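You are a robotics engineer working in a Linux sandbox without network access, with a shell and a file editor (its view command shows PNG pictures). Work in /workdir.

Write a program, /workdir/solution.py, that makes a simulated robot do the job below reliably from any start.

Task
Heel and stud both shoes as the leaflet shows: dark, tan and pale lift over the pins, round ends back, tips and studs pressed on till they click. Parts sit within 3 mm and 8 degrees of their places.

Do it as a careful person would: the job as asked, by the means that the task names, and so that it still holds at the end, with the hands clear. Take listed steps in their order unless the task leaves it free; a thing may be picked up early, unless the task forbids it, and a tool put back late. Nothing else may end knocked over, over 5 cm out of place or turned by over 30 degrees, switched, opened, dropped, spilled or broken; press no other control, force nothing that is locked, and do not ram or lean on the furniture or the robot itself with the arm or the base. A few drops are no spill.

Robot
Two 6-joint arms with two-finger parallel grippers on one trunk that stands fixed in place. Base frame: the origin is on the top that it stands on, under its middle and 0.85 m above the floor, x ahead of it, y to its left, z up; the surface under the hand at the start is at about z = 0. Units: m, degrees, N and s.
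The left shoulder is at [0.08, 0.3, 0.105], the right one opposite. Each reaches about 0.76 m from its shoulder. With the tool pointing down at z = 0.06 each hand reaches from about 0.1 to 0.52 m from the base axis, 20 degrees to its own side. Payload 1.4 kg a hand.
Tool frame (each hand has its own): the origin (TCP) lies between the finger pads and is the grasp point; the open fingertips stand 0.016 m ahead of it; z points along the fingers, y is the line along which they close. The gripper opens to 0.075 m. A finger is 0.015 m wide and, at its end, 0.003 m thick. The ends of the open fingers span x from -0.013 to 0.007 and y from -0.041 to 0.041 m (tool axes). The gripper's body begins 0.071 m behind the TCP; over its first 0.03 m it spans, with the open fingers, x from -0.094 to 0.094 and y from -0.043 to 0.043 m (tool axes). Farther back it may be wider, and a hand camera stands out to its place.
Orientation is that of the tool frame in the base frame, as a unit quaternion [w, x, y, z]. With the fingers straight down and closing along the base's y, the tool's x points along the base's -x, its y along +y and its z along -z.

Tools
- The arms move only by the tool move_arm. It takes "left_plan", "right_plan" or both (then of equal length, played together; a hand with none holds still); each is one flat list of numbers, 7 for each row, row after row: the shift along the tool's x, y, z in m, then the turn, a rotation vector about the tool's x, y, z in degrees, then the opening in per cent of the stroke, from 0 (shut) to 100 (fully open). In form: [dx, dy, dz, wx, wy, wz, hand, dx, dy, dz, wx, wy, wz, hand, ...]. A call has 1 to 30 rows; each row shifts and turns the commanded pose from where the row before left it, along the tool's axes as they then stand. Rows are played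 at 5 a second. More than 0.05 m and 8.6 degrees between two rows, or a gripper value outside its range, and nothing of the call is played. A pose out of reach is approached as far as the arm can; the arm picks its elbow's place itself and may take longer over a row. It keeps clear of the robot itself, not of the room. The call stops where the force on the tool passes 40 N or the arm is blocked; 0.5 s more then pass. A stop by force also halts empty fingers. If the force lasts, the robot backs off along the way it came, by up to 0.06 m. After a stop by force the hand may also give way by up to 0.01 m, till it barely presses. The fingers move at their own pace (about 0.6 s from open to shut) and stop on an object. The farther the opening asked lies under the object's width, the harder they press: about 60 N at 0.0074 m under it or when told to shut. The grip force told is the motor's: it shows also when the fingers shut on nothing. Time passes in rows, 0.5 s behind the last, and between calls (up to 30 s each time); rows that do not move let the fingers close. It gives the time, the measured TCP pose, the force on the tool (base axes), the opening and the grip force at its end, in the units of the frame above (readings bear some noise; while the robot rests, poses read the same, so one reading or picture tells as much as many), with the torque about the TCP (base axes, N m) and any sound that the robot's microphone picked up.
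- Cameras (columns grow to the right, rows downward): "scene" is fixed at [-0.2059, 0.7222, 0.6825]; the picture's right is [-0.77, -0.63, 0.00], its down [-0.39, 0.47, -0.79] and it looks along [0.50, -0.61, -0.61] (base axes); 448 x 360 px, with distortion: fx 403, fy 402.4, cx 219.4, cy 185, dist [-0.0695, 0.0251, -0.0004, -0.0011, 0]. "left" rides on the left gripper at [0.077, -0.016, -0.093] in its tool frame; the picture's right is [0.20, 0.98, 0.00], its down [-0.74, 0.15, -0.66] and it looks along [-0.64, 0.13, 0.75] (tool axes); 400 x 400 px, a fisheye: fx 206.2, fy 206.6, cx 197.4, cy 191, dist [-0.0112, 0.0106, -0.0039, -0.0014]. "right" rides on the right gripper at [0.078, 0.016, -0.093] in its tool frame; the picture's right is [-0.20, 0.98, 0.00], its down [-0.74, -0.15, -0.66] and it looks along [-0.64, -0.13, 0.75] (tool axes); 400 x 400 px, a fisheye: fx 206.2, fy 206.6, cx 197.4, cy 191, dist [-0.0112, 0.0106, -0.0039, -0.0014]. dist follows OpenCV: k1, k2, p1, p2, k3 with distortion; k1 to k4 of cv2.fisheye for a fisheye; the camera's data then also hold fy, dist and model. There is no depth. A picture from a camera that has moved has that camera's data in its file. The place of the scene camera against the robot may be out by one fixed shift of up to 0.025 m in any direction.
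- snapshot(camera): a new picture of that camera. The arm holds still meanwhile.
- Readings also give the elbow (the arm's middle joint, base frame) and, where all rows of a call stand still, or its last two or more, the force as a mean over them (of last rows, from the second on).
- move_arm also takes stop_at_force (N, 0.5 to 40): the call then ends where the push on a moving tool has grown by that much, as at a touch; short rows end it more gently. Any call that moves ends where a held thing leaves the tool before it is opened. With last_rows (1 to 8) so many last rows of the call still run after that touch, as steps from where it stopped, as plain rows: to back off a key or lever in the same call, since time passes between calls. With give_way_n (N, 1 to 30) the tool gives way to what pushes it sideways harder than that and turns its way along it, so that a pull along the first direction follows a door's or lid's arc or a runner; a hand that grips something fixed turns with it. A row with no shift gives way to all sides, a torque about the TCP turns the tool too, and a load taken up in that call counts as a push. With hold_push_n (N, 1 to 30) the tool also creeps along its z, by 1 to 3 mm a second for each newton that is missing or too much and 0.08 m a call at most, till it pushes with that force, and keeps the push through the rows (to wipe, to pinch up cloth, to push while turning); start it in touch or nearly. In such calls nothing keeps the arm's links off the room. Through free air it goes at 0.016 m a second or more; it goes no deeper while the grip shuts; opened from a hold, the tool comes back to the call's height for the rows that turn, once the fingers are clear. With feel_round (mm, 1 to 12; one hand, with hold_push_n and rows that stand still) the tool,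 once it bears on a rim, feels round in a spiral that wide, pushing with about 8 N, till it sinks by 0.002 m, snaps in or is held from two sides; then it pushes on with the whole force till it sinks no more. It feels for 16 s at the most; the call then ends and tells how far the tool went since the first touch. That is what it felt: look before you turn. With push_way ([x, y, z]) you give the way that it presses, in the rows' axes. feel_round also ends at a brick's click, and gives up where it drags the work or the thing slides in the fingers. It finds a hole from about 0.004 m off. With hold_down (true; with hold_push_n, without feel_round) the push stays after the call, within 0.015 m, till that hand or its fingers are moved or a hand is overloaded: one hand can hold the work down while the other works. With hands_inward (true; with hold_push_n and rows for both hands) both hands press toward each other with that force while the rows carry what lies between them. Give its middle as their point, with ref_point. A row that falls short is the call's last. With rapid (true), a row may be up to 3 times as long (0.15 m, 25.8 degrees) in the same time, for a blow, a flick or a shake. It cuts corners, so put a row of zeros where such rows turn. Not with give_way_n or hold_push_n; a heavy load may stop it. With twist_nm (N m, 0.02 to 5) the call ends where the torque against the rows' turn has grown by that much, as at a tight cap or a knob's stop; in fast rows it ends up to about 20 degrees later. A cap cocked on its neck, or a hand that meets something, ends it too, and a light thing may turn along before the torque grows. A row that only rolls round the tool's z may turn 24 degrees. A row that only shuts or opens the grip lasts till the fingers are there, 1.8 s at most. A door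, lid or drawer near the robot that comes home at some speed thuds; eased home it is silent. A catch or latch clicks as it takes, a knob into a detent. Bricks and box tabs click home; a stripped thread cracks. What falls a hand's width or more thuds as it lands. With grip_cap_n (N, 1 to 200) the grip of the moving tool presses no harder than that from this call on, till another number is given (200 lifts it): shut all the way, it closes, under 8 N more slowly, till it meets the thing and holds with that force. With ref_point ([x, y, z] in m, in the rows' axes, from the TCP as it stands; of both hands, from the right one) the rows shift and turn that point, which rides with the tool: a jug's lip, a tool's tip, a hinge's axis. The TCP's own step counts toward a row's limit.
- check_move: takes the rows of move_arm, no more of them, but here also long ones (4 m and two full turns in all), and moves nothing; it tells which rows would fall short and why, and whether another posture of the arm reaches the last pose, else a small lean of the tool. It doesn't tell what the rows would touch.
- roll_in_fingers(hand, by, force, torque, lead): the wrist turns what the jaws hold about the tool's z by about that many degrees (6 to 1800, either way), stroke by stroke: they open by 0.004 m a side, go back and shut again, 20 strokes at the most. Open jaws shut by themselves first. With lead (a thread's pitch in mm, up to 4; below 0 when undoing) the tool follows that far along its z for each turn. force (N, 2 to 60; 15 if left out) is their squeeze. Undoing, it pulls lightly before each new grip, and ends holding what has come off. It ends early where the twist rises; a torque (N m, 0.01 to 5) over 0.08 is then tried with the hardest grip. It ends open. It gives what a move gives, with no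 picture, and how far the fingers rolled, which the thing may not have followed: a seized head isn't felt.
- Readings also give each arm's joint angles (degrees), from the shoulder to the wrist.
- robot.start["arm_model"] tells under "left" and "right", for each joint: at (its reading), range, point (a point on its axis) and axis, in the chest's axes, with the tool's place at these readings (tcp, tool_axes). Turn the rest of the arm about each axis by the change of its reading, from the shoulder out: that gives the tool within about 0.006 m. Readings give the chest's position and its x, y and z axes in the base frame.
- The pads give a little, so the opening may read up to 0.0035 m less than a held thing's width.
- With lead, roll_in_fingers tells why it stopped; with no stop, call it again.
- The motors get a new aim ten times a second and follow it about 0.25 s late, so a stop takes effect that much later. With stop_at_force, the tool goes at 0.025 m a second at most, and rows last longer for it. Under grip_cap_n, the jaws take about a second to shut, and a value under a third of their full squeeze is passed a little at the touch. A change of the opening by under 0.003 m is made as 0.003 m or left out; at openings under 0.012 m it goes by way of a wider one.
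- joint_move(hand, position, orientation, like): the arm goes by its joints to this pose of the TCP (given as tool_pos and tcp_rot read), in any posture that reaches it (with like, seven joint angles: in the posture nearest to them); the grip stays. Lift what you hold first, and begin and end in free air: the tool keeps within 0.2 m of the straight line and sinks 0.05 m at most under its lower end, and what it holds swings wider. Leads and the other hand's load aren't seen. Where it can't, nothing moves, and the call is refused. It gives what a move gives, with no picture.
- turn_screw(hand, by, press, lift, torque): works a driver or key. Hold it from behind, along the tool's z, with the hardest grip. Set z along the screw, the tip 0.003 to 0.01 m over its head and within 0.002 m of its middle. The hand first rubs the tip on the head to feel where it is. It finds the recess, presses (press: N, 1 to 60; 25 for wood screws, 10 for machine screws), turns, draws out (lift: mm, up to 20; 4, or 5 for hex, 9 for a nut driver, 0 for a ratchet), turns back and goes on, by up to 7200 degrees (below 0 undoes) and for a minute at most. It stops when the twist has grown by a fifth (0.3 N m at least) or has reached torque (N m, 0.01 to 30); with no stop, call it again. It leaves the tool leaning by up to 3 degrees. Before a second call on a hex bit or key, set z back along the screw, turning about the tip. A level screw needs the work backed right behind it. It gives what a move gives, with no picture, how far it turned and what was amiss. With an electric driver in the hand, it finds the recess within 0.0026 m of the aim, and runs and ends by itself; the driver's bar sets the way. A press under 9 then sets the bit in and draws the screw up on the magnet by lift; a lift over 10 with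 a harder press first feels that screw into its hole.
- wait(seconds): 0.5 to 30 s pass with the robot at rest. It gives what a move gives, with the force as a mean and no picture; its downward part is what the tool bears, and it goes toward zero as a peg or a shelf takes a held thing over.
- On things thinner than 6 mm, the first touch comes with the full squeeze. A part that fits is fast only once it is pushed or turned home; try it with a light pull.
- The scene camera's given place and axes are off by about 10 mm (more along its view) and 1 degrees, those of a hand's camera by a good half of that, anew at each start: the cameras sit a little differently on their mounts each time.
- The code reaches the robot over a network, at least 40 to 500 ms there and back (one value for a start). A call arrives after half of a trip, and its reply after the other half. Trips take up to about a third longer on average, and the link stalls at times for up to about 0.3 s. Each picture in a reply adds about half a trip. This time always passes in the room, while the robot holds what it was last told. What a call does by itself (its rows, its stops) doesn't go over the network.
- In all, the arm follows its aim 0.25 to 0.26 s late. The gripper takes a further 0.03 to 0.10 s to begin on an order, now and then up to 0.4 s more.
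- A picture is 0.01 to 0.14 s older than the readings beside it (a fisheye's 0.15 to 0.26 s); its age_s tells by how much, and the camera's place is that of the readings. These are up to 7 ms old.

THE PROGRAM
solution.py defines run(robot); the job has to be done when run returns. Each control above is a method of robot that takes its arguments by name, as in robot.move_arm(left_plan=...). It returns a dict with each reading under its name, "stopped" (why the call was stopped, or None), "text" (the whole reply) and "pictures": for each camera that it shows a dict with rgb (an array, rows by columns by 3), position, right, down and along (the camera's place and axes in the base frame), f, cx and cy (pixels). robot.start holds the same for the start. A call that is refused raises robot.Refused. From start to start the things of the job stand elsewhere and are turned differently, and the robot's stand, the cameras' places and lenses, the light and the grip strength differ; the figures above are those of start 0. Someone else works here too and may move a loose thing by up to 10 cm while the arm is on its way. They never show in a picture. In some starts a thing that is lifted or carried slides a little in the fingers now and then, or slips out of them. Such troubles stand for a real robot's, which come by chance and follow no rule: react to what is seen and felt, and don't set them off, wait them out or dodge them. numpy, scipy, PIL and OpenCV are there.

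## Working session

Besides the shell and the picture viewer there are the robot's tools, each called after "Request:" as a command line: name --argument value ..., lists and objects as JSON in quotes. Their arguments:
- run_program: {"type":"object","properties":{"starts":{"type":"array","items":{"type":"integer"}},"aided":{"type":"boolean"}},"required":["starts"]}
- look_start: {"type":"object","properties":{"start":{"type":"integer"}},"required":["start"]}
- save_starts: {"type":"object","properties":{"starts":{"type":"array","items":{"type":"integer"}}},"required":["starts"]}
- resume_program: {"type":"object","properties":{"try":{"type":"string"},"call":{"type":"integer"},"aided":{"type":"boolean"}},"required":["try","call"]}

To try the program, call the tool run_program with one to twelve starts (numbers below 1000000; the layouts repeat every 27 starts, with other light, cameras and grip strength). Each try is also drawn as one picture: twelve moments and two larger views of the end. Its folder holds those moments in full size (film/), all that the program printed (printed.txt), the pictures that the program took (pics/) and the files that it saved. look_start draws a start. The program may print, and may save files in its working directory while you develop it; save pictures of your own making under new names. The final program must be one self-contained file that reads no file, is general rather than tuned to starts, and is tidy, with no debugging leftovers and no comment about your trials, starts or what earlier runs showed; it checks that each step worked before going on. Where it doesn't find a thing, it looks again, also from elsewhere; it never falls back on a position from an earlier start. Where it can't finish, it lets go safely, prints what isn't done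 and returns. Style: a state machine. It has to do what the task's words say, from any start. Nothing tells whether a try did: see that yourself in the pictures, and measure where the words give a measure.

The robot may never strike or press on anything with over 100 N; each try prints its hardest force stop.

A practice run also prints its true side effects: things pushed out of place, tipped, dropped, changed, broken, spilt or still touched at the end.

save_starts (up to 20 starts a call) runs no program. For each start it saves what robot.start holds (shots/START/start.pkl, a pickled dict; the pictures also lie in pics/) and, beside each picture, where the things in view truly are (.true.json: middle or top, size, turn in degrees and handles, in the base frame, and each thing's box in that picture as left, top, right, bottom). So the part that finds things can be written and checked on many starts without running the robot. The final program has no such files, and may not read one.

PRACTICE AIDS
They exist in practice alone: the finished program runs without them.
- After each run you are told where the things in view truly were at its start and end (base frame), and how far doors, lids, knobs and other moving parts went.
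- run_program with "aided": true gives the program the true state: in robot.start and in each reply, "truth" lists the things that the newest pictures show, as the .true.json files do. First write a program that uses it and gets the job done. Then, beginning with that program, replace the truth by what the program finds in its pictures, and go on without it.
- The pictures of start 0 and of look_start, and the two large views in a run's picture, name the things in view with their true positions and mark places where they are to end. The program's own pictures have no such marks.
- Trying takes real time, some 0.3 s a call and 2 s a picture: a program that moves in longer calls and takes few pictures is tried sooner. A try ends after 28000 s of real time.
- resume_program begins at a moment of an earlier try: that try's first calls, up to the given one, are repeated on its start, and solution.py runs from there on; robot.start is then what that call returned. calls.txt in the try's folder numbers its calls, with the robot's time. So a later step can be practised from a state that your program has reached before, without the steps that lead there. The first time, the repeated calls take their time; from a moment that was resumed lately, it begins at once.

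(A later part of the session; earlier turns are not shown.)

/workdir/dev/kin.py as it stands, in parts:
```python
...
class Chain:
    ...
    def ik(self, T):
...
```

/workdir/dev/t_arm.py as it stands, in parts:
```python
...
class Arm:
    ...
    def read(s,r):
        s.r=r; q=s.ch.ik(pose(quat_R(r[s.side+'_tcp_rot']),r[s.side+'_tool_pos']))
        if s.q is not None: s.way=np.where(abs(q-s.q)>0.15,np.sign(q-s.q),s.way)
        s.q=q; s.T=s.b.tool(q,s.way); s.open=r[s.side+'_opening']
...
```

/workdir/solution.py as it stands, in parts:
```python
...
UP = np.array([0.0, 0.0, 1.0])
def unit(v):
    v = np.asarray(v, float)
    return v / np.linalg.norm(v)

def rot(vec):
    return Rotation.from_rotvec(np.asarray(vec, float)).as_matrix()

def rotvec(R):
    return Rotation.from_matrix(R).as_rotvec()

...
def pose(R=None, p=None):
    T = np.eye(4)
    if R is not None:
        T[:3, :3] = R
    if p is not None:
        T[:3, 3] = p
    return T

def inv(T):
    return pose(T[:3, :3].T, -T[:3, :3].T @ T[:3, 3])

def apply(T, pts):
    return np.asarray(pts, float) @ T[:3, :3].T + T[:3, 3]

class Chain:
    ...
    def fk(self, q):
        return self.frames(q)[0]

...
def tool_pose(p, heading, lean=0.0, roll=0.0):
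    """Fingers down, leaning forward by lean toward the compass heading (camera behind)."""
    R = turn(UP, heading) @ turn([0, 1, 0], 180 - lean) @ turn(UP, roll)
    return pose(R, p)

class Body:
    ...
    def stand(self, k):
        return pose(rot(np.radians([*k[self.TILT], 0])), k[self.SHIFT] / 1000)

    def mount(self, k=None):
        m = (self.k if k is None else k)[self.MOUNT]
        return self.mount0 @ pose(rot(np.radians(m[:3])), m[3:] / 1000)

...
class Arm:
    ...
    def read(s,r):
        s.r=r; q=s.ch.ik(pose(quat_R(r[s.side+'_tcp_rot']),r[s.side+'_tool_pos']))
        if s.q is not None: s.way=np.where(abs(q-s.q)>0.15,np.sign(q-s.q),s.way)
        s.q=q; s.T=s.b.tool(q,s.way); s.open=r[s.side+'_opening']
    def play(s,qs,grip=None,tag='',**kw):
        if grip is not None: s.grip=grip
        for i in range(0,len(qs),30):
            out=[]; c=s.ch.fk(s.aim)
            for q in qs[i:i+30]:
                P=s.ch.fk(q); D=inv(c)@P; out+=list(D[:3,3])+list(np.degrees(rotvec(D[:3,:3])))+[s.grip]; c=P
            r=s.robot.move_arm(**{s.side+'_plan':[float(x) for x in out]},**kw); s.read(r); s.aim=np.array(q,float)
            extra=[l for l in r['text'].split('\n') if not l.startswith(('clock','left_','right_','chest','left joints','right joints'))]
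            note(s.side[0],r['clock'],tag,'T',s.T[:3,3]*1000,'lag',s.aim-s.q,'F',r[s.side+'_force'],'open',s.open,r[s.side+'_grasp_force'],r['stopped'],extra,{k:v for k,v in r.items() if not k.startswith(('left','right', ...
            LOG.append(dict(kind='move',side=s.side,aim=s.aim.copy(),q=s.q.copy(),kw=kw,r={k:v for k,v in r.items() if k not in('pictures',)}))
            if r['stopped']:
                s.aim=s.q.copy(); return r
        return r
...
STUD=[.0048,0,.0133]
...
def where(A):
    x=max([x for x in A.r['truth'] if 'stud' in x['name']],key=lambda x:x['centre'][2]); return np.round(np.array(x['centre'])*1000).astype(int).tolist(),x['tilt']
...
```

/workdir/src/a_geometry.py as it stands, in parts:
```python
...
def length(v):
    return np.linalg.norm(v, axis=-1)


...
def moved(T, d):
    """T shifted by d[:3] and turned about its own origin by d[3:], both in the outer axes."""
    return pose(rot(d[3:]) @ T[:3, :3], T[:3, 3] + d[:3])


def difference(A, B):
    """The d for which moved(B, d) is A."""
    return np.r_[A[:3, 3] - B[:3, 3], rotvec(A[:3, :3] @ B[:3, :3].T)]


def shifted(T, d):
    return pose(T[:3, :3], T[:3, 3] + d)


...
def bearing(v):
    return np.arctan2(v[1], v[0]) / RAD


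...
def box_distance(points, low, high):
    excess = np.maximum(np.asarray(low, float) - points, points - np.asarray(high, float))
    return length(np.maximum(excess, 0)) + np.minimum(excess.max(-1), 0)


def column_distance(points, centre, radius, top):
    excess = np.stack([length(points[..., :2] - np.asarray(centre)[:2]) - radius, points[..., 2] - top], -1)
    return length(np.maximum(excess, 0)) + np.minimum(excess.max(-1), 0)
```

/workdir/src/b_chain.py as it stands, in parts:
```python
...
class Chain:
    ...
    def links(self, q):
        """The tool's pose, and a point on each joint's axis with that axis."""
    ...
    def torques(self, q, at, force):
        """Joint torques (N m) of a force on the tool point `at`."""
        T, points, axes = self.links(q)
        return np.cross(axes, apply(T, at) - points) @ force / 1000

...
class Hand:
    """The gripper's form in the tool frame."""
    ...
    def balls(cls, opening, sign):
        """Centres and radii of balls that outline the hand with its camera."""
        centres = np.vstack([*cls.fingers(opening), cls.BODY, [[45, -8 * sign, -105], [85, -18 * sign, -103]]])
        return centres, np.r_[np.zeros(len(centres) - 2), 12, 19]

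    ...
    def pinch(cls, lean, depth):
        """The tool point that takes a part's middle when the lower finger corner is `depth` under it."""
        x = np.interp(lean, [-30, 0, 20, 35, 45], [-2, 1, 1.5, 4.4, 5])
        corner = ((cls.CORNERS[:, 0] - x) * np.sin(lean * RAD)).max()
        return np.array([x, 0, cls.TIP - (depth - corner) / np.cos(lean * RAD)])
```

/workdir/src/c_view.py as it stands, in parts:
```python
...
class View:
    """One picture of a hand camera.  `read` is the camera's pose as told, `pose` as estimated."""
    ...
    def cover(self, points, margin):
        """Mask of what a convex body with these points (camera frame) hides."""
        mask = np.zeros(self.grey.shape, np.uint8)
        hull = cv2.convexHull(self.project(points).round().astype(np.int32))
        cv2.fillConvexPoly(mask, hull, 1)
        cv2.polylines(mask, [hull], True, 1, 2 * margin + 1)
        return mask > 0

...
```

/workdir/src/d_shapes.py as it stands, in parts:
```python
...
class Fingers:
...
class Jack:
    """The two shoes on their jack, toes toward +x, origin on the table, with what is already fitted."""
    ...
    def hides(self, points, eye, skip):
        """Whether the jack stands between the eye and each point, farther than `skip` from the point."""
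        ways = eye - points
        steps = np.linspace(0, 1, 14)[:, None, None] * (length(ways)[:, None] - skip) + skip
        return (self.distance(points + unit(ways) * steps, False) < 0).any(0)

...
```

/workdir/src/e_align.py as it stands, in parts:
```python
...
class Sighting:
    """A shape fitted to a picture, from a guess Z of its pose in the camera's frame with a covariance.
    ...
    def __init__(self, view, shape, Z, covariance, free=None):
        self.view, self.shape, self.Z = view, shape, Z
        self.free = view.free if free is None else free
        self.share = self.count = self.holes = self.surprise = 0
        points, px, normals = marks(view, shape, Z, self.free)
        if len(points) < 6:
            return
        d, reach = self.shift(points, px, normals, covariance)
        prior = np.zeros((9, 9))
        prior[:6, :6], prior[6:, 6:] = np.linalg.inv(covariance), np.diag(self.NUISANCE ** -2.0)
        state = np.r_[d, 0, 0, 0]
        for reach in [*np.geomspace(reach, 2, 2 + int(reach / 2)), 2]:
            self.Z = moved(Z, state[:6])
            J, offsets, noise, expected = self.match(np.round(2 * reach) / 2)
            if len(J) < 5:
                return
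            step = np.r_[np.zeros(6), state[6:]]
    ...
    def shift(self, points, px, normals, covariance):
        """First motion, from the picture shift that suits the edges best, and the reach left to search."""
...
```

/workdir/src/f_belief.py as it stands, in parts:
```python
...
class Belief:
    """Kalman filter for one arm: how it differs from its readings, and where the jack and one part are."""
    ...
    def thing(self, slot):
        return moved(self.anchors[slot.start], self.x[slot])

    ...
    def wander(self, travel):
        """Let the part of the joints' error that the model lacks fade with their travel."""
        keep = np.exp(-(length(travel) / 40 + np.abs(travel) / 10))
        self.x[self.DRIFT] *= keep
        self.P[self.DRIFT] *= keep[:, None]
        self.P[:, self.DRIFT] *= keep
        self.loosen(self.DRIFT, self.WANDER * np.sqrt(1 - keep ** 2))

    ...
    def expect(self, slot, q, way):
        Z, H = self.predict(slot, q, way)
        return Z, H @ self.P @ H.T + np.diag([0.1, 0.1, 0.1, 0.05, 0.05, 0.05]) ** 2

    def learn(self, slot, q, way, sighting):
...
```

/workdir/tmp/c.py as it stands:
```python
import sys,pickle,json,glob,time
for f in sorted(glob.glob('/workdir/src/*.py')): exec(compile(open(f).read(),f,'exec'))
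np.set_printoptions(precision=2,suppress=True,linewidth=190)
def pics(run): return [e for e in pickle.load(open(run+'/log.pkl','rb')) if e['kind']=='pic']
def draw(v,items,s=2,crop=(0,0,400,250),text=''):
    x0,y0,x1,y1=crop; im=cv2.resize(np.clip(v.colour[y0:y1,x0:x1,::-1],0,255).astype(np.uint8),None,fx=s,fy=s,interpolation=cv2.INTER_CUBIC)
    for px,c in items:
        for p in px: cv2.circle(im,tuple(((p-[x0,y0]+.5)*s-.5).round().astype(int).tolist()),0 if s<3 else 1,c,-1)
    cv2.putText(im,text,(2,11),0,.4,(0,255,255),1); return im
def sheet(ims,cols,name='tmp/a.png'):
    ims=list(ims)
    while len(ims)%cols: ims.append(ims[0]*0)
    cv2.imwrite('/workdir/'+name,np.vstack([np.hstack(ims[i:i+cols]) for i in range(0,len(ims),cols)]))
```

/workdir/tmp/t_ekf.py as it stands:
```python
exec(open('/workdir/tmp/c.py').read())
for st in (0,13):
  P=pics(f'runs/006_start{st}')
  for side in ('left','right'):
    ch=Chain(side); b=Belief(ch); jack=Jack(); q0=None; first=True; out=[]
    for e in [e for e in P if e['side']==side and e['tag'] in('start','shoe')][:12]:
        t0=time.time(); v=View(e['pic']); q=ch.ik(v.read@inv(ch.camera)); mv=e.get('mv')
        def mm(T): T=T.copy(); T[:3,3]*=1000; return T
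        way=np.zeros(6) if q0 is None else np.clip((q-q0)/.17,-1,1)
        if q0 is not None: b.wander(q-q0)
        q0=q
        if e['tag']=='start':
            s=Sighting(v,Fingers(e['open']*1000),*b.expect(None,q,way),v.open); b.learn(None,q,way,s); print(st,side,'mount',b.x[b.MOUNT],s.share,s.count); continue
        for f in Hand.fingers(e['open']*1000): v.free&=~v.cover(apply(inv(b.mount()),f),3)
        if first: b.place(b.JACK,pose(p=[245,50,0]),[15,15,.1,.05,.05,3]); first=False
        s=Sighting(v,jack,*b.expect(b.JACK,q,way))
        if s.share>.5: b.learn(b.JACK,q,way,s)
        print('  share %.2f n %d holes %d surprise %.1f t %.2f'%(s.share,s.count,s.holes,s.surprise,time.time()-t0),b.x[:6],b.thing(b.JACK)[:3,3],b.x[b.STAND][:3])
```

```bash
cd /workdir && ls src
sed -i "s/mv=e\['mv'\]/mv=e.get('mv')/; s/    def mm(T)/    def mm(T)/" tmp/t_ekf.py && python3 - <<'E'
import re
s=open('/workdir/tmp/t_ekf.py').read()
s=s.replace("        way=np.sign(ch.ik(mm(mv['cmd']))-ch.ik(mm(mv['prev']['cmd']))) if mv and mv['prev'] else np.zeros(6)\n","        way=np.zeros(6) if q0 is None else np.clip((q-q0)/.17,-1,1)\n")
open('/workdir/tmp/t_ekf.py','w').write(s)
E
python3 tmp/t_ekf.py
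```

```text
a_geometry.py
b_chain.py
c_view.py
d_shapes.py
e_align.py
f_belief.py
0 left mount [ 0.55  3.72 -6.35 -0.03  0.68 -0.13] 0.8585858585858586 85
  share 0.87 n 58 holes 6 surprise 2.2 t 0.06 [-0.1   0.33  0.24  1.98  1.05 -2.56] [229.49  55.1    0.  ] [ 9.8  -0.82 -1.99]
  share 0.88 n 21 holes 4 surprise 0.8 t 0.03 [-0.06  0.37  0.26  2.83  1.07 -1.14] [228.61  57.31   0.  ] [10.37 -1.17 -1.53]
  share 0.94 n 45 holes 4 surprise 1.1 t 0.03 [-0.08  0.17  0.21  3.11  0.83 -1.15] [228.1   58.24   0.  ] [10.68 -1.33 -2.3 ]
  share 0.98 n 49 holes 2 surprise 1.3 t 0.02 [-0.08  0.2   0.21  3.19  0.7  -1.18] [228.18  58.32   0.  ] [10.66 -1.35 -2.51]
  share 0.00 n 0 holes 0 surprise 0.0 t 0.01 [-0.08  0.2   0.21  3.19  0.7  -1.18] [228.18  58.32   0.  ] [10.66 -1.35 -2.51]
  share 0.94 n 32 holes 4 surprise 1.0 t 0.02 [-0.08  0.24  0.18  3.25  0.73 -1.25] [228.26  58.29   0.  ] [10.66 -1.37 -2.73]
  share 0.00 n 0 holes 0 surprise 0.0 t 0.01 [-0.08  0.24  0.18  3.25  0.73 -1.25] [228.26  58.29   0.  ] [10.66 -1.37 -2.73]
  share 0.93 n 53 holes 4 surprise 0.8 t 0.02 [-0.09  0.33  0.2   3.1   0.72 -1.26] [228.31  57.86   0.  ] [10.62 -1.3  -2.28]
  share 0.92 n 36 holes 6 surprise 1.0 t 0.03 [-0.08  0.28  0.22  3.03  0.72 -1.22] [228.26  57.88   0.  ] [10.77 -1.31 -2.05]
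  share 0.93 n 14 holes 4 surprise 1.0 t 0.02 [-0.08  0.17  0.24  3.13  0.75 -1.16] [228.09  58.39   0.  ] [10.89 -1.39 -2.22]
  share 0.96 n 50 holes 4 surprise 0.9 t 0.02 [-0.07  0.16  0.23  3.19  0.78 -1.13] [228.02  58.47   0.  ] [10.86 -1.39 -2.39]
0 right mount [ 0.6   1.46 -2.65  0.39 -0.04  0.32] 0.9381443298969072 91
  share 0.95 n 53 holes 7 surprise 1.2 t 0.05 [-0.05 -0.04 -0.01 -1.24  0.49 -1.8 ] [239.85  55.33   0.  ] [ 3.22 -0.85 -1.11]
  share 0.93 n 41 holes 4 surprise 1.2 t 0.03 [-0.07 -0.02 -0.01 -1.32  0.28 -1.9 ] [239.34  56.03   0.  ] [ 3.6  -0.96 -0.48]
  share 0.77 n 79 holes 4 surprise 2.0 t 0.03 [-0.1   0.34  0.07 -1.46 -0.15 -2.06] [239.03  56.46  -0.  ] [ 3.9  -1.05  1.66]
  share 0.92 n 57 holes 6 surprise 0.9 t 0.03 [-0.09  0.34 -0.05 -1.22 -0.15 -2.07] [238.87  56.33  -0.  ] [ 3.93 -1.04  0.64]
  share 0.94 n 59 holes 7 surprise 0.5 t 0.03 [-0.09  0.34 -0.05 -1.22 -0.16 -2.07] [238.8   56.25  -0.  ] [ 3.93 -1.04  0.58]
  share 0.84 n 62 holes 5 surprise 1.3 t 0.03 [-0.09  0.37 -0.06 -1.21 -0.16 -2.09] [238.81  56.06  -0.  ] [ 3.87 -1.02  0.37]
  share 0.77 n 66 holes 4 surprise 1.1 t 0.02 [-0.09  0.4  -0.13 -1.26 -0.13 -2.09] [239.13  56.34  -0.  ] [ 3.58 -1.07  0.72]
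  share 0.84 n 61 holes 7 surprise 0.6 t 0.03 [-0.09  0.37 -0.13 -1.24 -0.12 -2.13] [239.14  56.3   -0.  ] [ 3.53 -1.05  0.7 ]
  share 0.88 n 28 holes 4 surprise 0.4 t 0.02 [-0.09  0.35 -0.13 -1.24 -0.12 -2.12] [239.21  56.26  -0.  ] [ 3.55 -1.05  0.71]
  share 0.80 n 65 holes 5 surprise 0.5 t 0.03 [-0.09  0.33 -0.14 -1.24 -0.11 -2.1 ] [239.04  56.11  -0.  ] [ 3.48 -1.03  0.79]
  share 0.94 n 50 holes 4 surprise 0.5 t 0.02 [-0.09  0.31 -0.11 -1.24 -0.11 -2.1 ] [238.95  56.02  -0.  ] [ 3.47 -1.02  0.87]
13 left mount [-2.44 -1.87 -4.44  0.17  0.12  0.08] 0.7263157894736842 69
  share 0.85 n 47 holes 7 surprise 1.7 t 0.05 [-0.02 -0.07 -0.13 -3.64  0.57  1.76] [244.34  55.08   0.  ] [ 0.35 -0.81 -1.09]
  share 0.00 n 0 holes 0 surprise 0.0 t 0.01 [-0.02 -0.07 -0.13 -3.64  0.57  1.76] [244.34  55.08   0.  ] [ 0.35 -0.81 -1.09]
  share 0.95 n 58 holes 7 surprise 1.7 t 0.03 [ 0.01  0.13 -0.23 -2.88  0.4   3.27] [243.01  56.21  -0.  ] [ 1.35 -1.    0.58]
  share 0.98 n 47 holes 2 surprise 2.3 t 0.02 [-0.01  0.4  -0.19 -3.02  0.02  3.  ] [242.66  55.59  -0.  ] [ 1.69 -0.9   1.53]
  share 0.00 n 0 holes 0 surprise 0.0 t 0.01 [-0.01  0.4  -0.19 -3.02  0.02  3.  ] [242.66  55.59  -0.  ] [ 1.69 -0.9   1.53]
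  share 0.93 n 26 holes 4 surprise 0.7 t 0.02 [-0.    0.42 -0.14 -3.12  0.01  3.06] [242.64  55.44  -0.  ] [ 1.72 -0.88  1.86]
  share 0.00 n 0 holes 0 surprise 0.0 t 0.01 [-0.    0.42 -0.14 -3.12  0.01  3.06] [242.64  55.44  -0.  ] [ 1.72 -0.88  1.86]
  share 0.96 n 54 holes 4 surprise 0.9 t 0.02 [-0.    0.43 -0.17 -3.16  0.15  3.01] [243.42  55.16  -0.  ] [ 1.34 -0.84  1.9 ]
  share 0.97 n 35 holes 8 surprise 0.8 t 0.03 [-0.    0.4  -0.15 -3.19  0.19  3.02] [243.32  55.26  -0.  ] [ 1.24 -0.86  2.06]
  share 0.88 n 15 holes 4 surprise 1.0 t 0.02 [ 0.    0.31 -0.16 -3.08  0.27  3.05] [243.72  55.84  -0.  ] [ 1.52 -0.96  1.93]
  share 1.00 n 43 holes 4 surprise 0.5 t 0.02 [ 0.    0.31 -0.19 -3.01  0.28  3.09] [243.64  55.87  -0.  ] [ 1.54 -0.96  1.7 ]
13 right mount [-3.61  2.98  1.01 -0.06 -0.38  0.27] 0.9183673469387755 90
  share 0.96 n 47 holes 7 surprise 1.7 t 0.05 [-0.09  0.05  0.07  0.73  0.7  -3.33] [235.26  55.35   0.  ] [ 6.2  -0.86 -0.54]
  share 0.93 n 43 holes 4 surprise 1.1 t 0.03 [-0.1   0.1   0.04  0.89  0.59 -3.07] [234.66  55.56   0.  ] [ 6.62 -0.89 -0.04]
  share 0.78 n 74 holes 4 surprise 1.9 t 0.02 [-0.12  0.16  0.02  1.06  0.42 -3.52] [235.15  54.19  -0.  ] [ 6.62 -0.82  0.32]
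  share 0.95 n 54 holes 4 surprise 1.0 t 0.02 [-0.12  0.21 -0.17  1.34  0.48 -3.56] [235.34  54.14   0.  ] [ 6.49 -0.83 -0.85]
  share 0.95 n 60 holes 7 surprise 0.4 t 0.03 [-0.12  0.23 -0.16  1.32  0.48 -3.58] [235.37  54.18   0.  ] [ 6.5  -0.85 -0.85]
  share 0.81 n 60 holes 4 surprise 1.1 t 0.02 [-0.12  0.26 -0.18  1.32  0.48 -3.6 ] [235.47  54.09   0.  ] [ 6.48 -0.86 -0.96]
  share 0.75 n 53 holes 4 surprise 0.8 t 0.02 [-0.11  0.21 -0.21  1.35  0.52 -3.62] [235.47  54.17   0.  ] [ 6.09 -0.83 -0.8 ]
  share 0.84 n 54 holes 6 surprise 0.5 t 0.03 [-0.11  0.24 -0.19  1.33  0.52 -3.61] [235.49  54.15   0.  ] [ 6.19 -0.84 -0.71]
  share 0.97 n 30 holes 4 surprise 0.4 t 0.02 [-0.11  0.23 -0.2   1.33  0.53 -3.61] [235.62  54.11   0.  ] [ 6.26 -0.85 -0.73]
  share 0.78 n 65 holes 5 surprise 0.7 t 0.03 [-0.11  0.2  -0.2   1.34  0.56 -3.6 ] [235.41  53.93   0.  ] [ 6.06 -0.8  -0.58]
  share 0.96 n 48 holes 3 surprise 0.6 t 0.02 [-0.11  0.17 -0.19  1.33  0.56 -3.59] [235.4   53.98   0.  ] [ 5.99 -0.8  -0.54]
```

```bash
cd /workdir && python3 - <<'E'
s=open('src/e_align.py').read()
s=s.replace("""        if len(points) < 6:
            return
        d, reach = self.shift(points, px, normals, covariance)
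""","""        d, reach = self.shift(points, px, normals, covariance) if len(points) >= 6 else (np.zeros(6), 4)
""")
open('src/e_align.py','w').write(s)
E
cat > src/g_arm.py <<'E'

# ---------------------------------------------------------------------------- moving an arm

class Stopped(Exception):
    """A move ended before its last row."""


class Arm:
    """One arm with its camera.  The joints are soft, so aims lead the wanted readings by their friction."""
    LAG = np.array([[-0.33, -0.6, -0.9, -0.55, -0.5, -0.35], [0.33, 0.6, 0.5, 0.55, 0.5, 0.35]])
    GIVE = 1 / np.array([64, 64, 64, 8, 8, 8]) / RAD
    ROW_SHIFT, ROW_TURN = 45.0, 8.2

    def __init__(self, robot, side):
        self.robot, self.side = robot, side
        self.chain = Chain(side)
        self.belief = Belief(self.chain)
        self.lag = self.LAG.copy()
        self.q, self.way = None, np.zeros(6)
        self.grip, self.held, self.clicks = Hand.STROKE, None, 0
        self.read(robot.start)
        self.aim = self.q.copy()

    @property
    def tool(self):
        return self.belief.tool(self.q, self.way)

    @property
    def camera(self):
        return self.tool @ self.belief.mount()

    def read(self, reply):
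        w, x, y, z = reply[self.side + '_tcp_rot']
        place = np.asarray(reply[self.side + '_tool_pos']) * 1000
        self.update(self.chain.ik(pose(Rotation.from_quat([x, y, z, w]).as_matrix(), place)))
        self.opening = reply[self.side + '_opening'] * 1000
        self.clicks += 'snap' in str(reply.get('heard'))

    def update(self, q):
        if self.q is not None:
            travel = np.where(np.abs(q - self.q) > 0.1, q - self.q, 0)
            self.way = np.clip(self.way + travel / 0.17, -1, 1)
            self.belief.wander(travel)
        self.q = q

    def look(self, picture=None):
        view = View(picture or self.robot.snapshot(camera=self.side)['pictures'][self.side])
        self.update(self.chain.ik(view.read @ inv(self.chain.camera)))
        view.pose = self.camera
        for finger in Hand.fingers(self.opening):
            view.free &= ~view.cover(apply(inv(self.belief.mount()), finger), 2)
        return view

    def play(self, aims, grip=None, **options):
        """Command these joint angles, one a row, and an opening in mm."""
        self.grip = self.grip if grip is None else float(np.clip(grip, 0, Hand.STROKE))
        aims = self.ramp([self.aim, *aims], self.ROW_SHIFT + 4, self.ROW_TURN + 0.3)
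        for first in range(0, len(aims), 30):
            poses = [self.chain.fk(q) for q in [self.aim, *aims[first:first + 30]]]
            plan = []
            for before, after in zip(poses, poses[1:]):
                step = inv(before) @ after
                plan += [*step[:3, 3] / 1000, *rotvec(step[:3, :3]), 100 * self.grip / Hand.STROKE]
            reply = self.robot.move_arm(**{self.side + '_plan': [float(value) for value in plan]}, **options)
            self.read(reply)
            self.aim = aims[first:first + 30][-1]
            if reply['stopped']:
                self.aim = self.q.copy()
                raise Stopped(reply['stopped'])

    def ramp(self, corners, shift=ROW_SHIFT, turn=ROW_TURN):
        """Joint angles that lead through the corners in steps no longer than given, without the first."""
        rows = []
        for a, b in zip(corners, corners[1:]):
            count = 1
            while True:
                poses = [self.chain.fk(q) for q in np.linspace(a, b, count + 1)]
                steps = np.array([difference(T, S) for S, T in zip(poses, poses[1:])])
                excess = max(length(steps[:, :3]).max() / shift, length(steps[:, 3:]).max() / turn)
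                if excess <= 1:
                    break
                count = max(count + 1, int(count * excess))
            rows += list(np.linspace(a, b, count + 1)[1:])
        return rows

    def follow(self, path, grip=None):
        """Make the readings follow a path of joint angles, and come to rest at its end."""
        last, way, lead, aims = self.q, self.way, self.aim - self.q, []
        for q in path:
            turning = np.abs(q - last) > 0.12
            way = np.where(turning, np.sign(q - last), way)
            last = np.where(turning, q, last)
            lead = np.where(turning, np.where(way > 0, self.lag[1], self.lag[0]), lead)
            aims.append(last + lead - self.belief.x[Belief.PLAY] * way * (last != self.q))
        start = self.q
        self.play(aims + aims[-1:], grip)
        for joint in np.flatnonzero((path[-1] - start) * way > 1):
            side = int(way[joint] > 0)
            seen = self.LAG[side, joint] + np.clip(self.aim - self.q - self.LAG[side], -0.5, 0.5)[joint]
            self.lag[side, joint] += 0.2 * (seen - self.lag[side, joint])
        self.way = way

    def line(self, T, pace, start=None):
        """Joint angles along the straight way to the true tool pose T."""
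        start = self.tool if start is None else start
        d = difference(T, start)
        count = int(max(length(d[:3]) / pace, length(d[3:]) / 7)) + 1
        path = [self.belief.joints(moved(start, d * (k + 1) / count)) for k in range(count)]
        return [np.clip(q, Chain.LOW + 2, Chain.HIGH - 2) for q in path if q is not None] or [self.q]

    def steer(self, T, pace=12.0, grip=None):
        self.follow(self.line(T, pace), grip)

    def anchor(self):
        """Tie the commanded pose, which drifts from call to call, to the aim again."""
        T = self.chain.fk(self.aim)
        x, y, z, w = Rotation.from_matrix(T[:3, :3]).as_quat()
        try:
            self.read(self.robot.joint_move(hand=self.side, position=(T[:3, 3] / 1000).tolist(),
                                            orientation=[w, x, y, z]))
        except self.robot.Refused:
            pass

    def pushing(self, q, at, force):
        """The aim that makes the tool point `at` push with a force while the joints stand at q."""
        return q + self.GIVE * self.chain.torques(q, at, force)

    def fingers(self, opening, **options):
        self.play([self.aim], opening, **options)

E
cat > src/h_bench.py <<'E'

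# ---------------------------------------------------------------------------- what is in an arm's way

class Part:
    """A loose part and what is known about it."""

    def __init__(self, shape, T):
        self.shape, self.T = shape, T
        self.tries, self.effort = 0, 0

    @property
    def middle(self):
        return apply(self.T, self.shape.middle)


class Bench:
    """The table as one arm knows it, and that arm's ways over it.

    The ground between the robot, the jack and the parts seen so far counts as open.  Beyond it
    anything may stand, so walls are supposed to rise from its rim.
    """
    CLUTTER_HEIGHT, WALL_SLOPE, RIM = 24.0, 1.5, 25.0

    def __init__(self, arm, jack):
        self.arm, self.jack = arm, jack
        self.parts, self.clutter = [], None
        self.ground = np.zeros((0, 2))
        self.to_jack = None
        tool = arm.tool[:3, 3]
        self.widen([[60, 300], [60, -300], tool[:2], tool[:2] * [1, -1]])

    def widen(self, points):
        both = np.vstack([self.ground, points]).astype(np.float32)
        self.ground = cv2.convexHull(both)[:, 0].astype(float)
        self.outward = unit(np.roll(self.ground, -1, 0) - self.ground)[:, ::-1] * [1, -1]

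    def beyond(self, points):
        """How far points lie outside the open ground."""
        return (points[..., :2] @ self.outward.T - (self.ground * self.outward).sum(1)).max(-1)

    def distance(self, points, but=None):
        """Distance of points from everything but the table top and one part."""
        rise = np.maximum(self.beyond(points) - self.RIM, -100) * self.WALL_SLOPE
        distances = [np.where(rise > 0, (points[..., 2] - rise) / 1.8, np.hypot(rise / self.WALL_SLOPE, points[..., 2])),
                     column_distance(points, [-30, 0], 40, 900)]
        for side in (1, -1):
            distances += [box_distance(points, [20, 300 * side - 105, -20], [105, 300 * side + 105, 12]),
                          column_distance(points, [60, 300 * side], 45, 150)]
        if self.to_jack is None:
            distances.append(box_distance(points, [60, -180, 0], [480, 240, 150]))
        else:
            distances.append(self.jack.distance(apply(self.to_jack, points)))
        for part in self.parts:
            if part is not but:
                distances.append(box_distance(apply(inv(part.T), points), part.shape.low - 5 * UP, part.shape.high + 5 * UP))
        if self.clutter is not None:
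            beside = self.clutter.query(points[..., :2], distance_upper_bound=30)[0]
            distances.append(np.hypot(np.minimum(beside, 60), np.maximum(points[..., 2] - self.CLUTTER_HEIGHT, 0)) - 2)
        return np.min(distances, 0)

    def gaps(self, q, opening, but=None, load=None):
        """Room left round each ball of the hand (and of its load) at the readings q."""
        centres, radii = Hand.balls(opening, self.arm.chain.sign)
        if load is not None:
            centres, radii = np.vstack([centres, load]), np.r_[radii, np.zeros(len(load))]
        belief = self.arm.belief
        T, joints, _ = self.arm.chain.links(q + belief.x[Belief.OFFSET])
        motor = joints[4] + 55 * unit(np.cross(UP, np.cross(joints[3] - joints[1], UP))) - 10 * UP
        points = apply(belief.stand(), np.vstack([apply(T, centres), joints[3:5], motor]))
        gaps = np.minimum(self.distance(points, but), np.where(np.r_[centres[:, 2], -99, -99, -99] > -20, 99, points[:, 2] - 8))
        return gaps - np.r_[radii, 40, 40, 35]

    def cost(self, T, opening, but=None, room=12.0):
        """How bad a tool pose is: infinite out of reach, large where the hand comes near things."""
        q = self.arm.belief.joints(T)
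        margin = self.arm.chain.margin(q)
        if margin < 3:
            return np.inf
        lack = np.maximum(room - self.gaps(q, opening, but), 0)
        return lack.max() ** 2 / 4 + lack.sum() / 10 + max(8 - margin, 0) + length(q - self.arm.q) / 25

    def vantage(self, target, distance, leans=(10, 25), room=25.0):
        """A good tool pose from which the camera has the target in plain view, or None."""
        at = self.arm.chain.camera[:3, 3] + distance * rot(-12 * Y)[:, 2]
        radial = bearing(target - self.arm.chain.base)
        best, least = None, np.inf
        for heading in radial + np.arange(-100, 101, 25):
            for rank, lean in enumerate(leans):
                T = tool_pose(target, heading, lean, at)
                cost = self.cost(T, Hand.STROKE, room=room) + 3 * rank
                if cost < least and self.to_jack is not None:
                    eye = apply(self.to_jack @ T, self.arm.chain.camera[:3, 3])
                    cost += 200 * self.jack.hides(apply(self.to_jack, [target]), eye, 30)[0]
                if cost < least:
                    best, least = T, cost
        return best

    def travel(self, T, grip=None, load=None, but=None):
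        """Go to T: up, across at the lowest height that is clear, and down."""
        arm = self.arm
        opening = max(arm.opening, arm.grip if grip is None else grip)
        start, goal = arm.tool, arm.belief.joints(T)
        best, most = None, -np.inf
        for height in (0, 45, 70, 100, 135, 170, 195, 220, 250):
            ends = [shifted(S, UP * max(height - S[2, 3], 0)) for S in (start, T)]
            rise = arm.line(ends[0], 30, start) if height > start[2, 3] + 3 else [arm.q]
            fall = arm.line(ends[1], 30, T)[::-1] + [goal] if height > T[2, 3] + 3 else [goal]
            across = arm.ramp([rise[-1], fall[0]])
            probes = np.linspace(rise[-1], fall[0], 2 * len(across) + 1)
            gap = min(self.gaps(q, opening, but, load).min() for q in probes)
            if gap > most + 2:
                best, most = rise + across + fall[1:], gap
            if gap > 14:
                break
        before = best[-2] if len(best) > 1 else arm.q
        arm.follow(best[:-1] + [goal + 0.3 * (before - goal), goal], grip)

E
cat > build.sh <<'E'
#!/bin/bash
# ./build.sh            -> clean solution.py ; ./build.sh dev/hook.py [more] -> practice build
cd /workdir; cat src/*.py "$@" > solution.py; python3 -m py_compile solution.py
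E
chmod +x build.sh
cat > dev/rec.py <<'E'

# ======== practice recorder
import pickle, time
LOG = []
OUT = open('verbose.txt', 'w')
np.set_printoptions(precision=1, suppress=True, linewidth=200)
def note(*a): print(*a, file=OUT, flush=True)
class Recorder:
    def __init__(s, robot): s.robot, s.start, s.Refused = robot, robot.start, robot.Refused; LOG.append(('start', {}, robot.start)); s.truth = robot.start.get('truth'); s.clock = 0
    def __getattr__(s, name):
        def call(**kw):
            try: r = getattr(s.robot, name)(**kw)
            except s.robot.Refused as ex: LOG.append((name, kw, str(ex))); note('REFUSED', name, ex); raise
            LOG.append((name, kw, r)); s.truth = r.get('truth') or s.truth; s.clock = r.get('clock', s.clock)
            return r
        return call
E
cat > dev/c1.py <<'E'
DATA = []
def main(robot):
    jack = Jack(); benches = []
    _follow = Arm.follow
    def follow(s, path, grip=None):
        q0, t0, a0 = s.q.copy(), robot.clock, s.aim.copy(); _follow(s, path, grip)
        note(s.side[0], 'follow', len(path), 'dt %.1f' % (robot.clock - t0), 'err', s.q - path[-1], 'tool', s.tool[:3, 3])
        DATA.append(dict(kind='follow', side=s.side, q0=q0, aim0=a0, path=path, q=s.q.copy(), aim=s.aim.copy(), way=s.way.copy()))
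    Arm.follow = follow
    def keep(arm, view, tag, **kw):
        view.pose = arm.camera
        DATA.append(dict(kind='pic', tag=tag, side=arm.side, pic=LOG[-1][2]['pictures'][arm.side], pose=view.pose, q=arm.q.copy(), way=arm.way.copy(), x=arm.belief.x.copy(), P=arm.belief.P.copy(), jack=arm.belief.thing(Belief.JACK), opening=arm.opening, truth=LOG[-1][2].get('truth'), **kw))
    TJ = [x for x in robot.start['truth'] if 'jack' in x['name']][0]
    for side in ('left', 'right'):
        arm = Arm(robot, side); b = arm.belief; bench = Bench(arm, jack); s = arm.chain.sign
        v = arm.look(robot.start['pictures'][side]); f = Sighting(v, Fingers(arm.opening), *b.expect(None, arm.q, arm.way), v.open); b.learn(None, arm.q, arm.way, f)
        J = pose(rot(UP * (TJ['yaw'] + 90)), [TJ['centre'][0] * 1000, TJ['centre'][1] * 1000, 0]); b.place(b.JACK, J, [10, 10, .1, .05, .05, 3])
        for n, (heading, lean, p) in enumerate(((-60, 35, [250, 120, 215]), (-100, 20, [215, 140, 185]), (-20, 40, [330, 130, 190]))):
            p = np.array(p, float) * [1, s, 1] + ([0, 0, 0] if n == 0 else [J[0, 3] - 235, J[1, 3], 0])
            bench.travel(tool_pose(p, heading * s, lean)); v = arm.look()
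            f = Sighting(v, jack, *b.expect(b.JACK, arm.q, arm.way)); note('jack', f.share, f.count, f.holes, f.surprise)
            if f.share > .5: b.learn(b.JACK, arm.q, arm.way, f); bench.to_jack = inv(b.thing(b.JACK))
            keep(arm, v, 'jack')
        G = b.thing(b.JACK) @ inv(J); seen = {}
        for target in ([340, 330 * s + 30, 10], [190, 300 * s + 30, 10]):
            bench.travel(bench.vantage(np.array(target, float), 245, (5, 15, 25))); arm.anchor(); v = arm.look(); keep(arm, v, 'survey')
        for r in LOG:
            for x in (r[2].get('truth') or []) if isinstance(r[2], dict) else []:
                if ('stud' if s < 0 else 'heel ') in x['name'] and 'board' not in x['name']: seen[tuple(np.round(x['centre'], 2))] = x
        for x in seen.values(): bench.parts.append(Part(STUD if s < 0 else HEELS[0], G @ pose(rot(UP * (x['yaw'] + 90)), np.array(x['centre']) * 1000)))
        bench.widen([p.T[:2, 3] for p in bench.parts])
        todo = list(zip(bench.parts, seen.values()))
        odd = [t for t in todo if t[1]['tilt'] != 0 or (s > 0 and (t[1]['yaw'] != -90 and t[1]['centre'][2] < .012))]
        rest = sorted([t for t in todo if all(t is not o for o in odd)], key=lambda t: t[1]['centre'][1] * -s)
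        for part, x in odd + rest[:2 if s < 0 else 1]:
            bench.travel(bench.vantage(part.T[:3, 3], 150 if s < 0 else 170)); arm.anchor(); v = arm.look(); keep(arm, v, 'top', target=x)
            if s < 0:
                opts = [tool_pose(part.T[:3, 3] + 25 * UP, h, 35, Hand.pinch(35, 3)) for h in range(-180, 180, 15)]
                bench.travel(min(opts, key=lambda T: bench.cost(T, 40, part)), 40, but=part); v = arm.look(); keep(arm, v, 'near', target=x)
        bench.travel(tool_pose([300, 320 * s, 150], 0, 15), 75)
def run(robot):
    t = time.time()
    try: main(Recorder(robot))
    finally: pickle.dump(DATA, open('log.pkl', 'wb')); print('real', time.time() - t, time.ctime(t), 'robot', LOG[-1][2].get('clock'), 'cpu', time.process_time())
E
./build.sh dev/rec.py dev/c1.py && cat > tmp/dry.py <<'E'
# kinematic dry run with the start pictures
import pickle,json,sys,numpy as np,os,importlib.util
os.chdir('/workdir/tmp'); sp=importlib.util.spec_from_file_location('sol','/workdir/solution.py'); S=importlib.util.module_from_spec(sp); sp.loader.exec_module(S)
from scipy.spatial.transform import Rotation
st=sys.argv[1]
class R:
    class Refused(Exception): pass
    def __init__(s):
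        s.start=pickle.load(open(f'/workdir/shots/{st}/start.pkl','rb')); s.start['truth']=[x for x in json.load(open(f'/workdir/shots/{st}/pics/000_scene.true.json'))['things']+json.load(open(f'/workdir/shots/{st}/pics/000_right.true.json'))['things'] if 'yaw' in x]
        s.T={k:S.pose(Rotation.from_quat(np.roll(s.start[k+'_tcp_rot'],-1)).as_matrix(),np.array(s.start[k+'_tool_pos'])*1000) for k in('left','right')}; s.t=0; s.o={'left':.075,'right':.075}
    def rep(s):
        r={'stopped':None,'clock':s.t}
        for k,T in s.T.items(): r[k+'_tool_pos']=T[:3,3]/1000; r[k+'_tcp_rot']=np.roll(Rotation.from_matrix(T[:3,:3]).as_quat(),1); r[k+'_opening']=s.o[k]
        return r
    def move_arm(s,**kw):
        for k in s.T:
            for row in np.reshape(kw.get(k+'_plan',[]),(-1,7)):
                assert np.linalg.norm(row[:3])<.05 and np.linalg.norm(row[3:6])<8.6
                s.T[k]=s.T[k]@S.pose(S.rot(row[3:6]),row[:3]*1000); s.t+=.2; s.o[k]=row[6]*.00075
        s.t+=.7; return s.rep()
    def joint_move(s,**kw): s.t+=1; return s.rep()
    def snapshot(s,camera):
        p=dict(s.start['pictures'][camera]); C=s.T[camera]@S.Chain(camera).camera; p.update(position=C[:3,3]/1000,right=C[:3,0],down=C[:3,1],along=C[:3,2],rgb=p['rgb']*0+100); return {'pictures':{camera:p}}
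S.run(R())
E
python3 tmp/dry.py 4 && cut -c1-150 tmp/verbose.txt
```

```text
real 2.1550114154815674 Fri Jan  1 21:15:11 2027 robot 114.90000000000086 cpu 2.63501606
l follow 12 dt 3.5 err [ 0.5 -0.6  0.5 -0.6 -0.6 -0.4] tool [248.  118.1 215.7]
jack 0 0 0 0
l follow 8 dt 2.5 err [-0.5  0.6  0.3  0.6 -0.5 -0.3] tool [209.  194.1 182. ]
jack 0 0 0 0
l follow 14 dt 3.9 err [-0.4 -0.5  0.3 -0.5  0.6  0.4] tool [327.1 185.3 191. ]
jack 0 0 0 0
l follow 14 dt 3.7 err [-0.4 -0.4  0.3 -0.4  0.5  0.3] tool [320.2 358.7 158.4]
l follow 9 dt 2.7 err [-0.3 -0.4  0.3  0.5 -0.4 -0.3] tool [196.8 347.2 157.7]
l follow 10 dt 2.9 err [-0.3 -0.4  0.2 -0.4  0.4  0.3] tool [169.7 376.8  89.4]
l follow 7 dt 2.3 err [-0.3  0.5 -0.9 -0.3  0.3  0.2] tool [175.6 470.8  99.7]
l follow 15 dt 4.1 err [ 0.4  0.4 -0.8  0.4 -0.3 -0.2] tool [301.9 318.4 152. ]
r follow 12 dt 3.5 err [ 0.5 -0.6  0.5 -0.6 -0.6 -0.4] tool [ 248.  -118.1  215.7]
jack 0 0 0 0
r follow 8 dt 2.5 err [ 0.4  0.6 -0.9  0.6 -0.4 -0.3] tool [210.4 -84.7 186.5]
jack 0 0 0 0
r follow 13 dt 3.5 err [-0.5 -0.4  0.4 -0.5  0.6  0.4] tool [327.9 -79.5 190.8]
jack 0 0 0 0
r follow 12 dt 3.3 err [-0.4 -0.4  0.3 -0.4 -0.4 -0.2] tool [ 345.5 -320.6  158.2]
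r follow 7 dt 2.3 err [ 0.4 -0.4  0.3  0.5 -0.2 -0.3] tool [ 203.4 -282.   157.5]
r follow 9 dt 2.7 err [ 0.2  0.5  0.3 -0.4  0.5  0.2] tool [ 184.5 -253.    66.1]
r follow 23 dt 5.5 err [-0.4  0.5  0.2 -0.3 -0.3 -0.3] tool [ 153.3 -233.1   45.5]
r follow 34 dt 8.4 err [ 0.3  0.5  0.2 -0.3  0.4  0.2] tool [ 277.9 -192.    66.4]
r follow 31 dt 7.8 err [ 0.2  0.4  0.2 -0.3 -0.3  0.2] tool [ 276.2 -155.7   45.7]
r follow 24 dt 5.7 err [-0.4  0.4  0.1 -0.2  0.3  0.2] tool [ 344.4 -277.8   72.6]
r follow 6 dt 2.1 err [ 0.3 -0.4  0.1 -0.2  0.3 -0.2] tool [ 309.1 -252.1   54.9]
r follow 7 dt 2.3 err [-0.3  0.4 -0.8  0.4 -0.2 -0.2] tool [ 298.9 -302.8   79.2]
r follow 8 dt 2.5 err [ 0.3 -0.3  0.1 -0.2  0.2  0.2] tool [ 253.3 -301.9   56.5]
r follow 16 dt 4.1 err [-0.2 -0.3  0.1 -0.2 -0.2 -0.1] tool [ 207.8 -286.8   83.8]
r follow 18 dt 4.5 err [ 0.2 -0.3  0.1 -0.2  0.2  0.2] tool [ 179.9 -290.7   55.1]
r follow 15 dt 3.9 err [-0.3  0.3  0.1 -0.2 -0.2  0.1] tool [ 347.9 -237.7   66.4]
r follow 32 dt 8.0 err [-0.2  0.3  0.1 -0.2 -0.1 -0.2] tool [ 357.9 -203.3   45.3]
r follow 19 dt 4.7 err [-0.2 -0.3  0.1 -0.1  0.2  0.1] tool [ 300.  -320.5  150.7]
```

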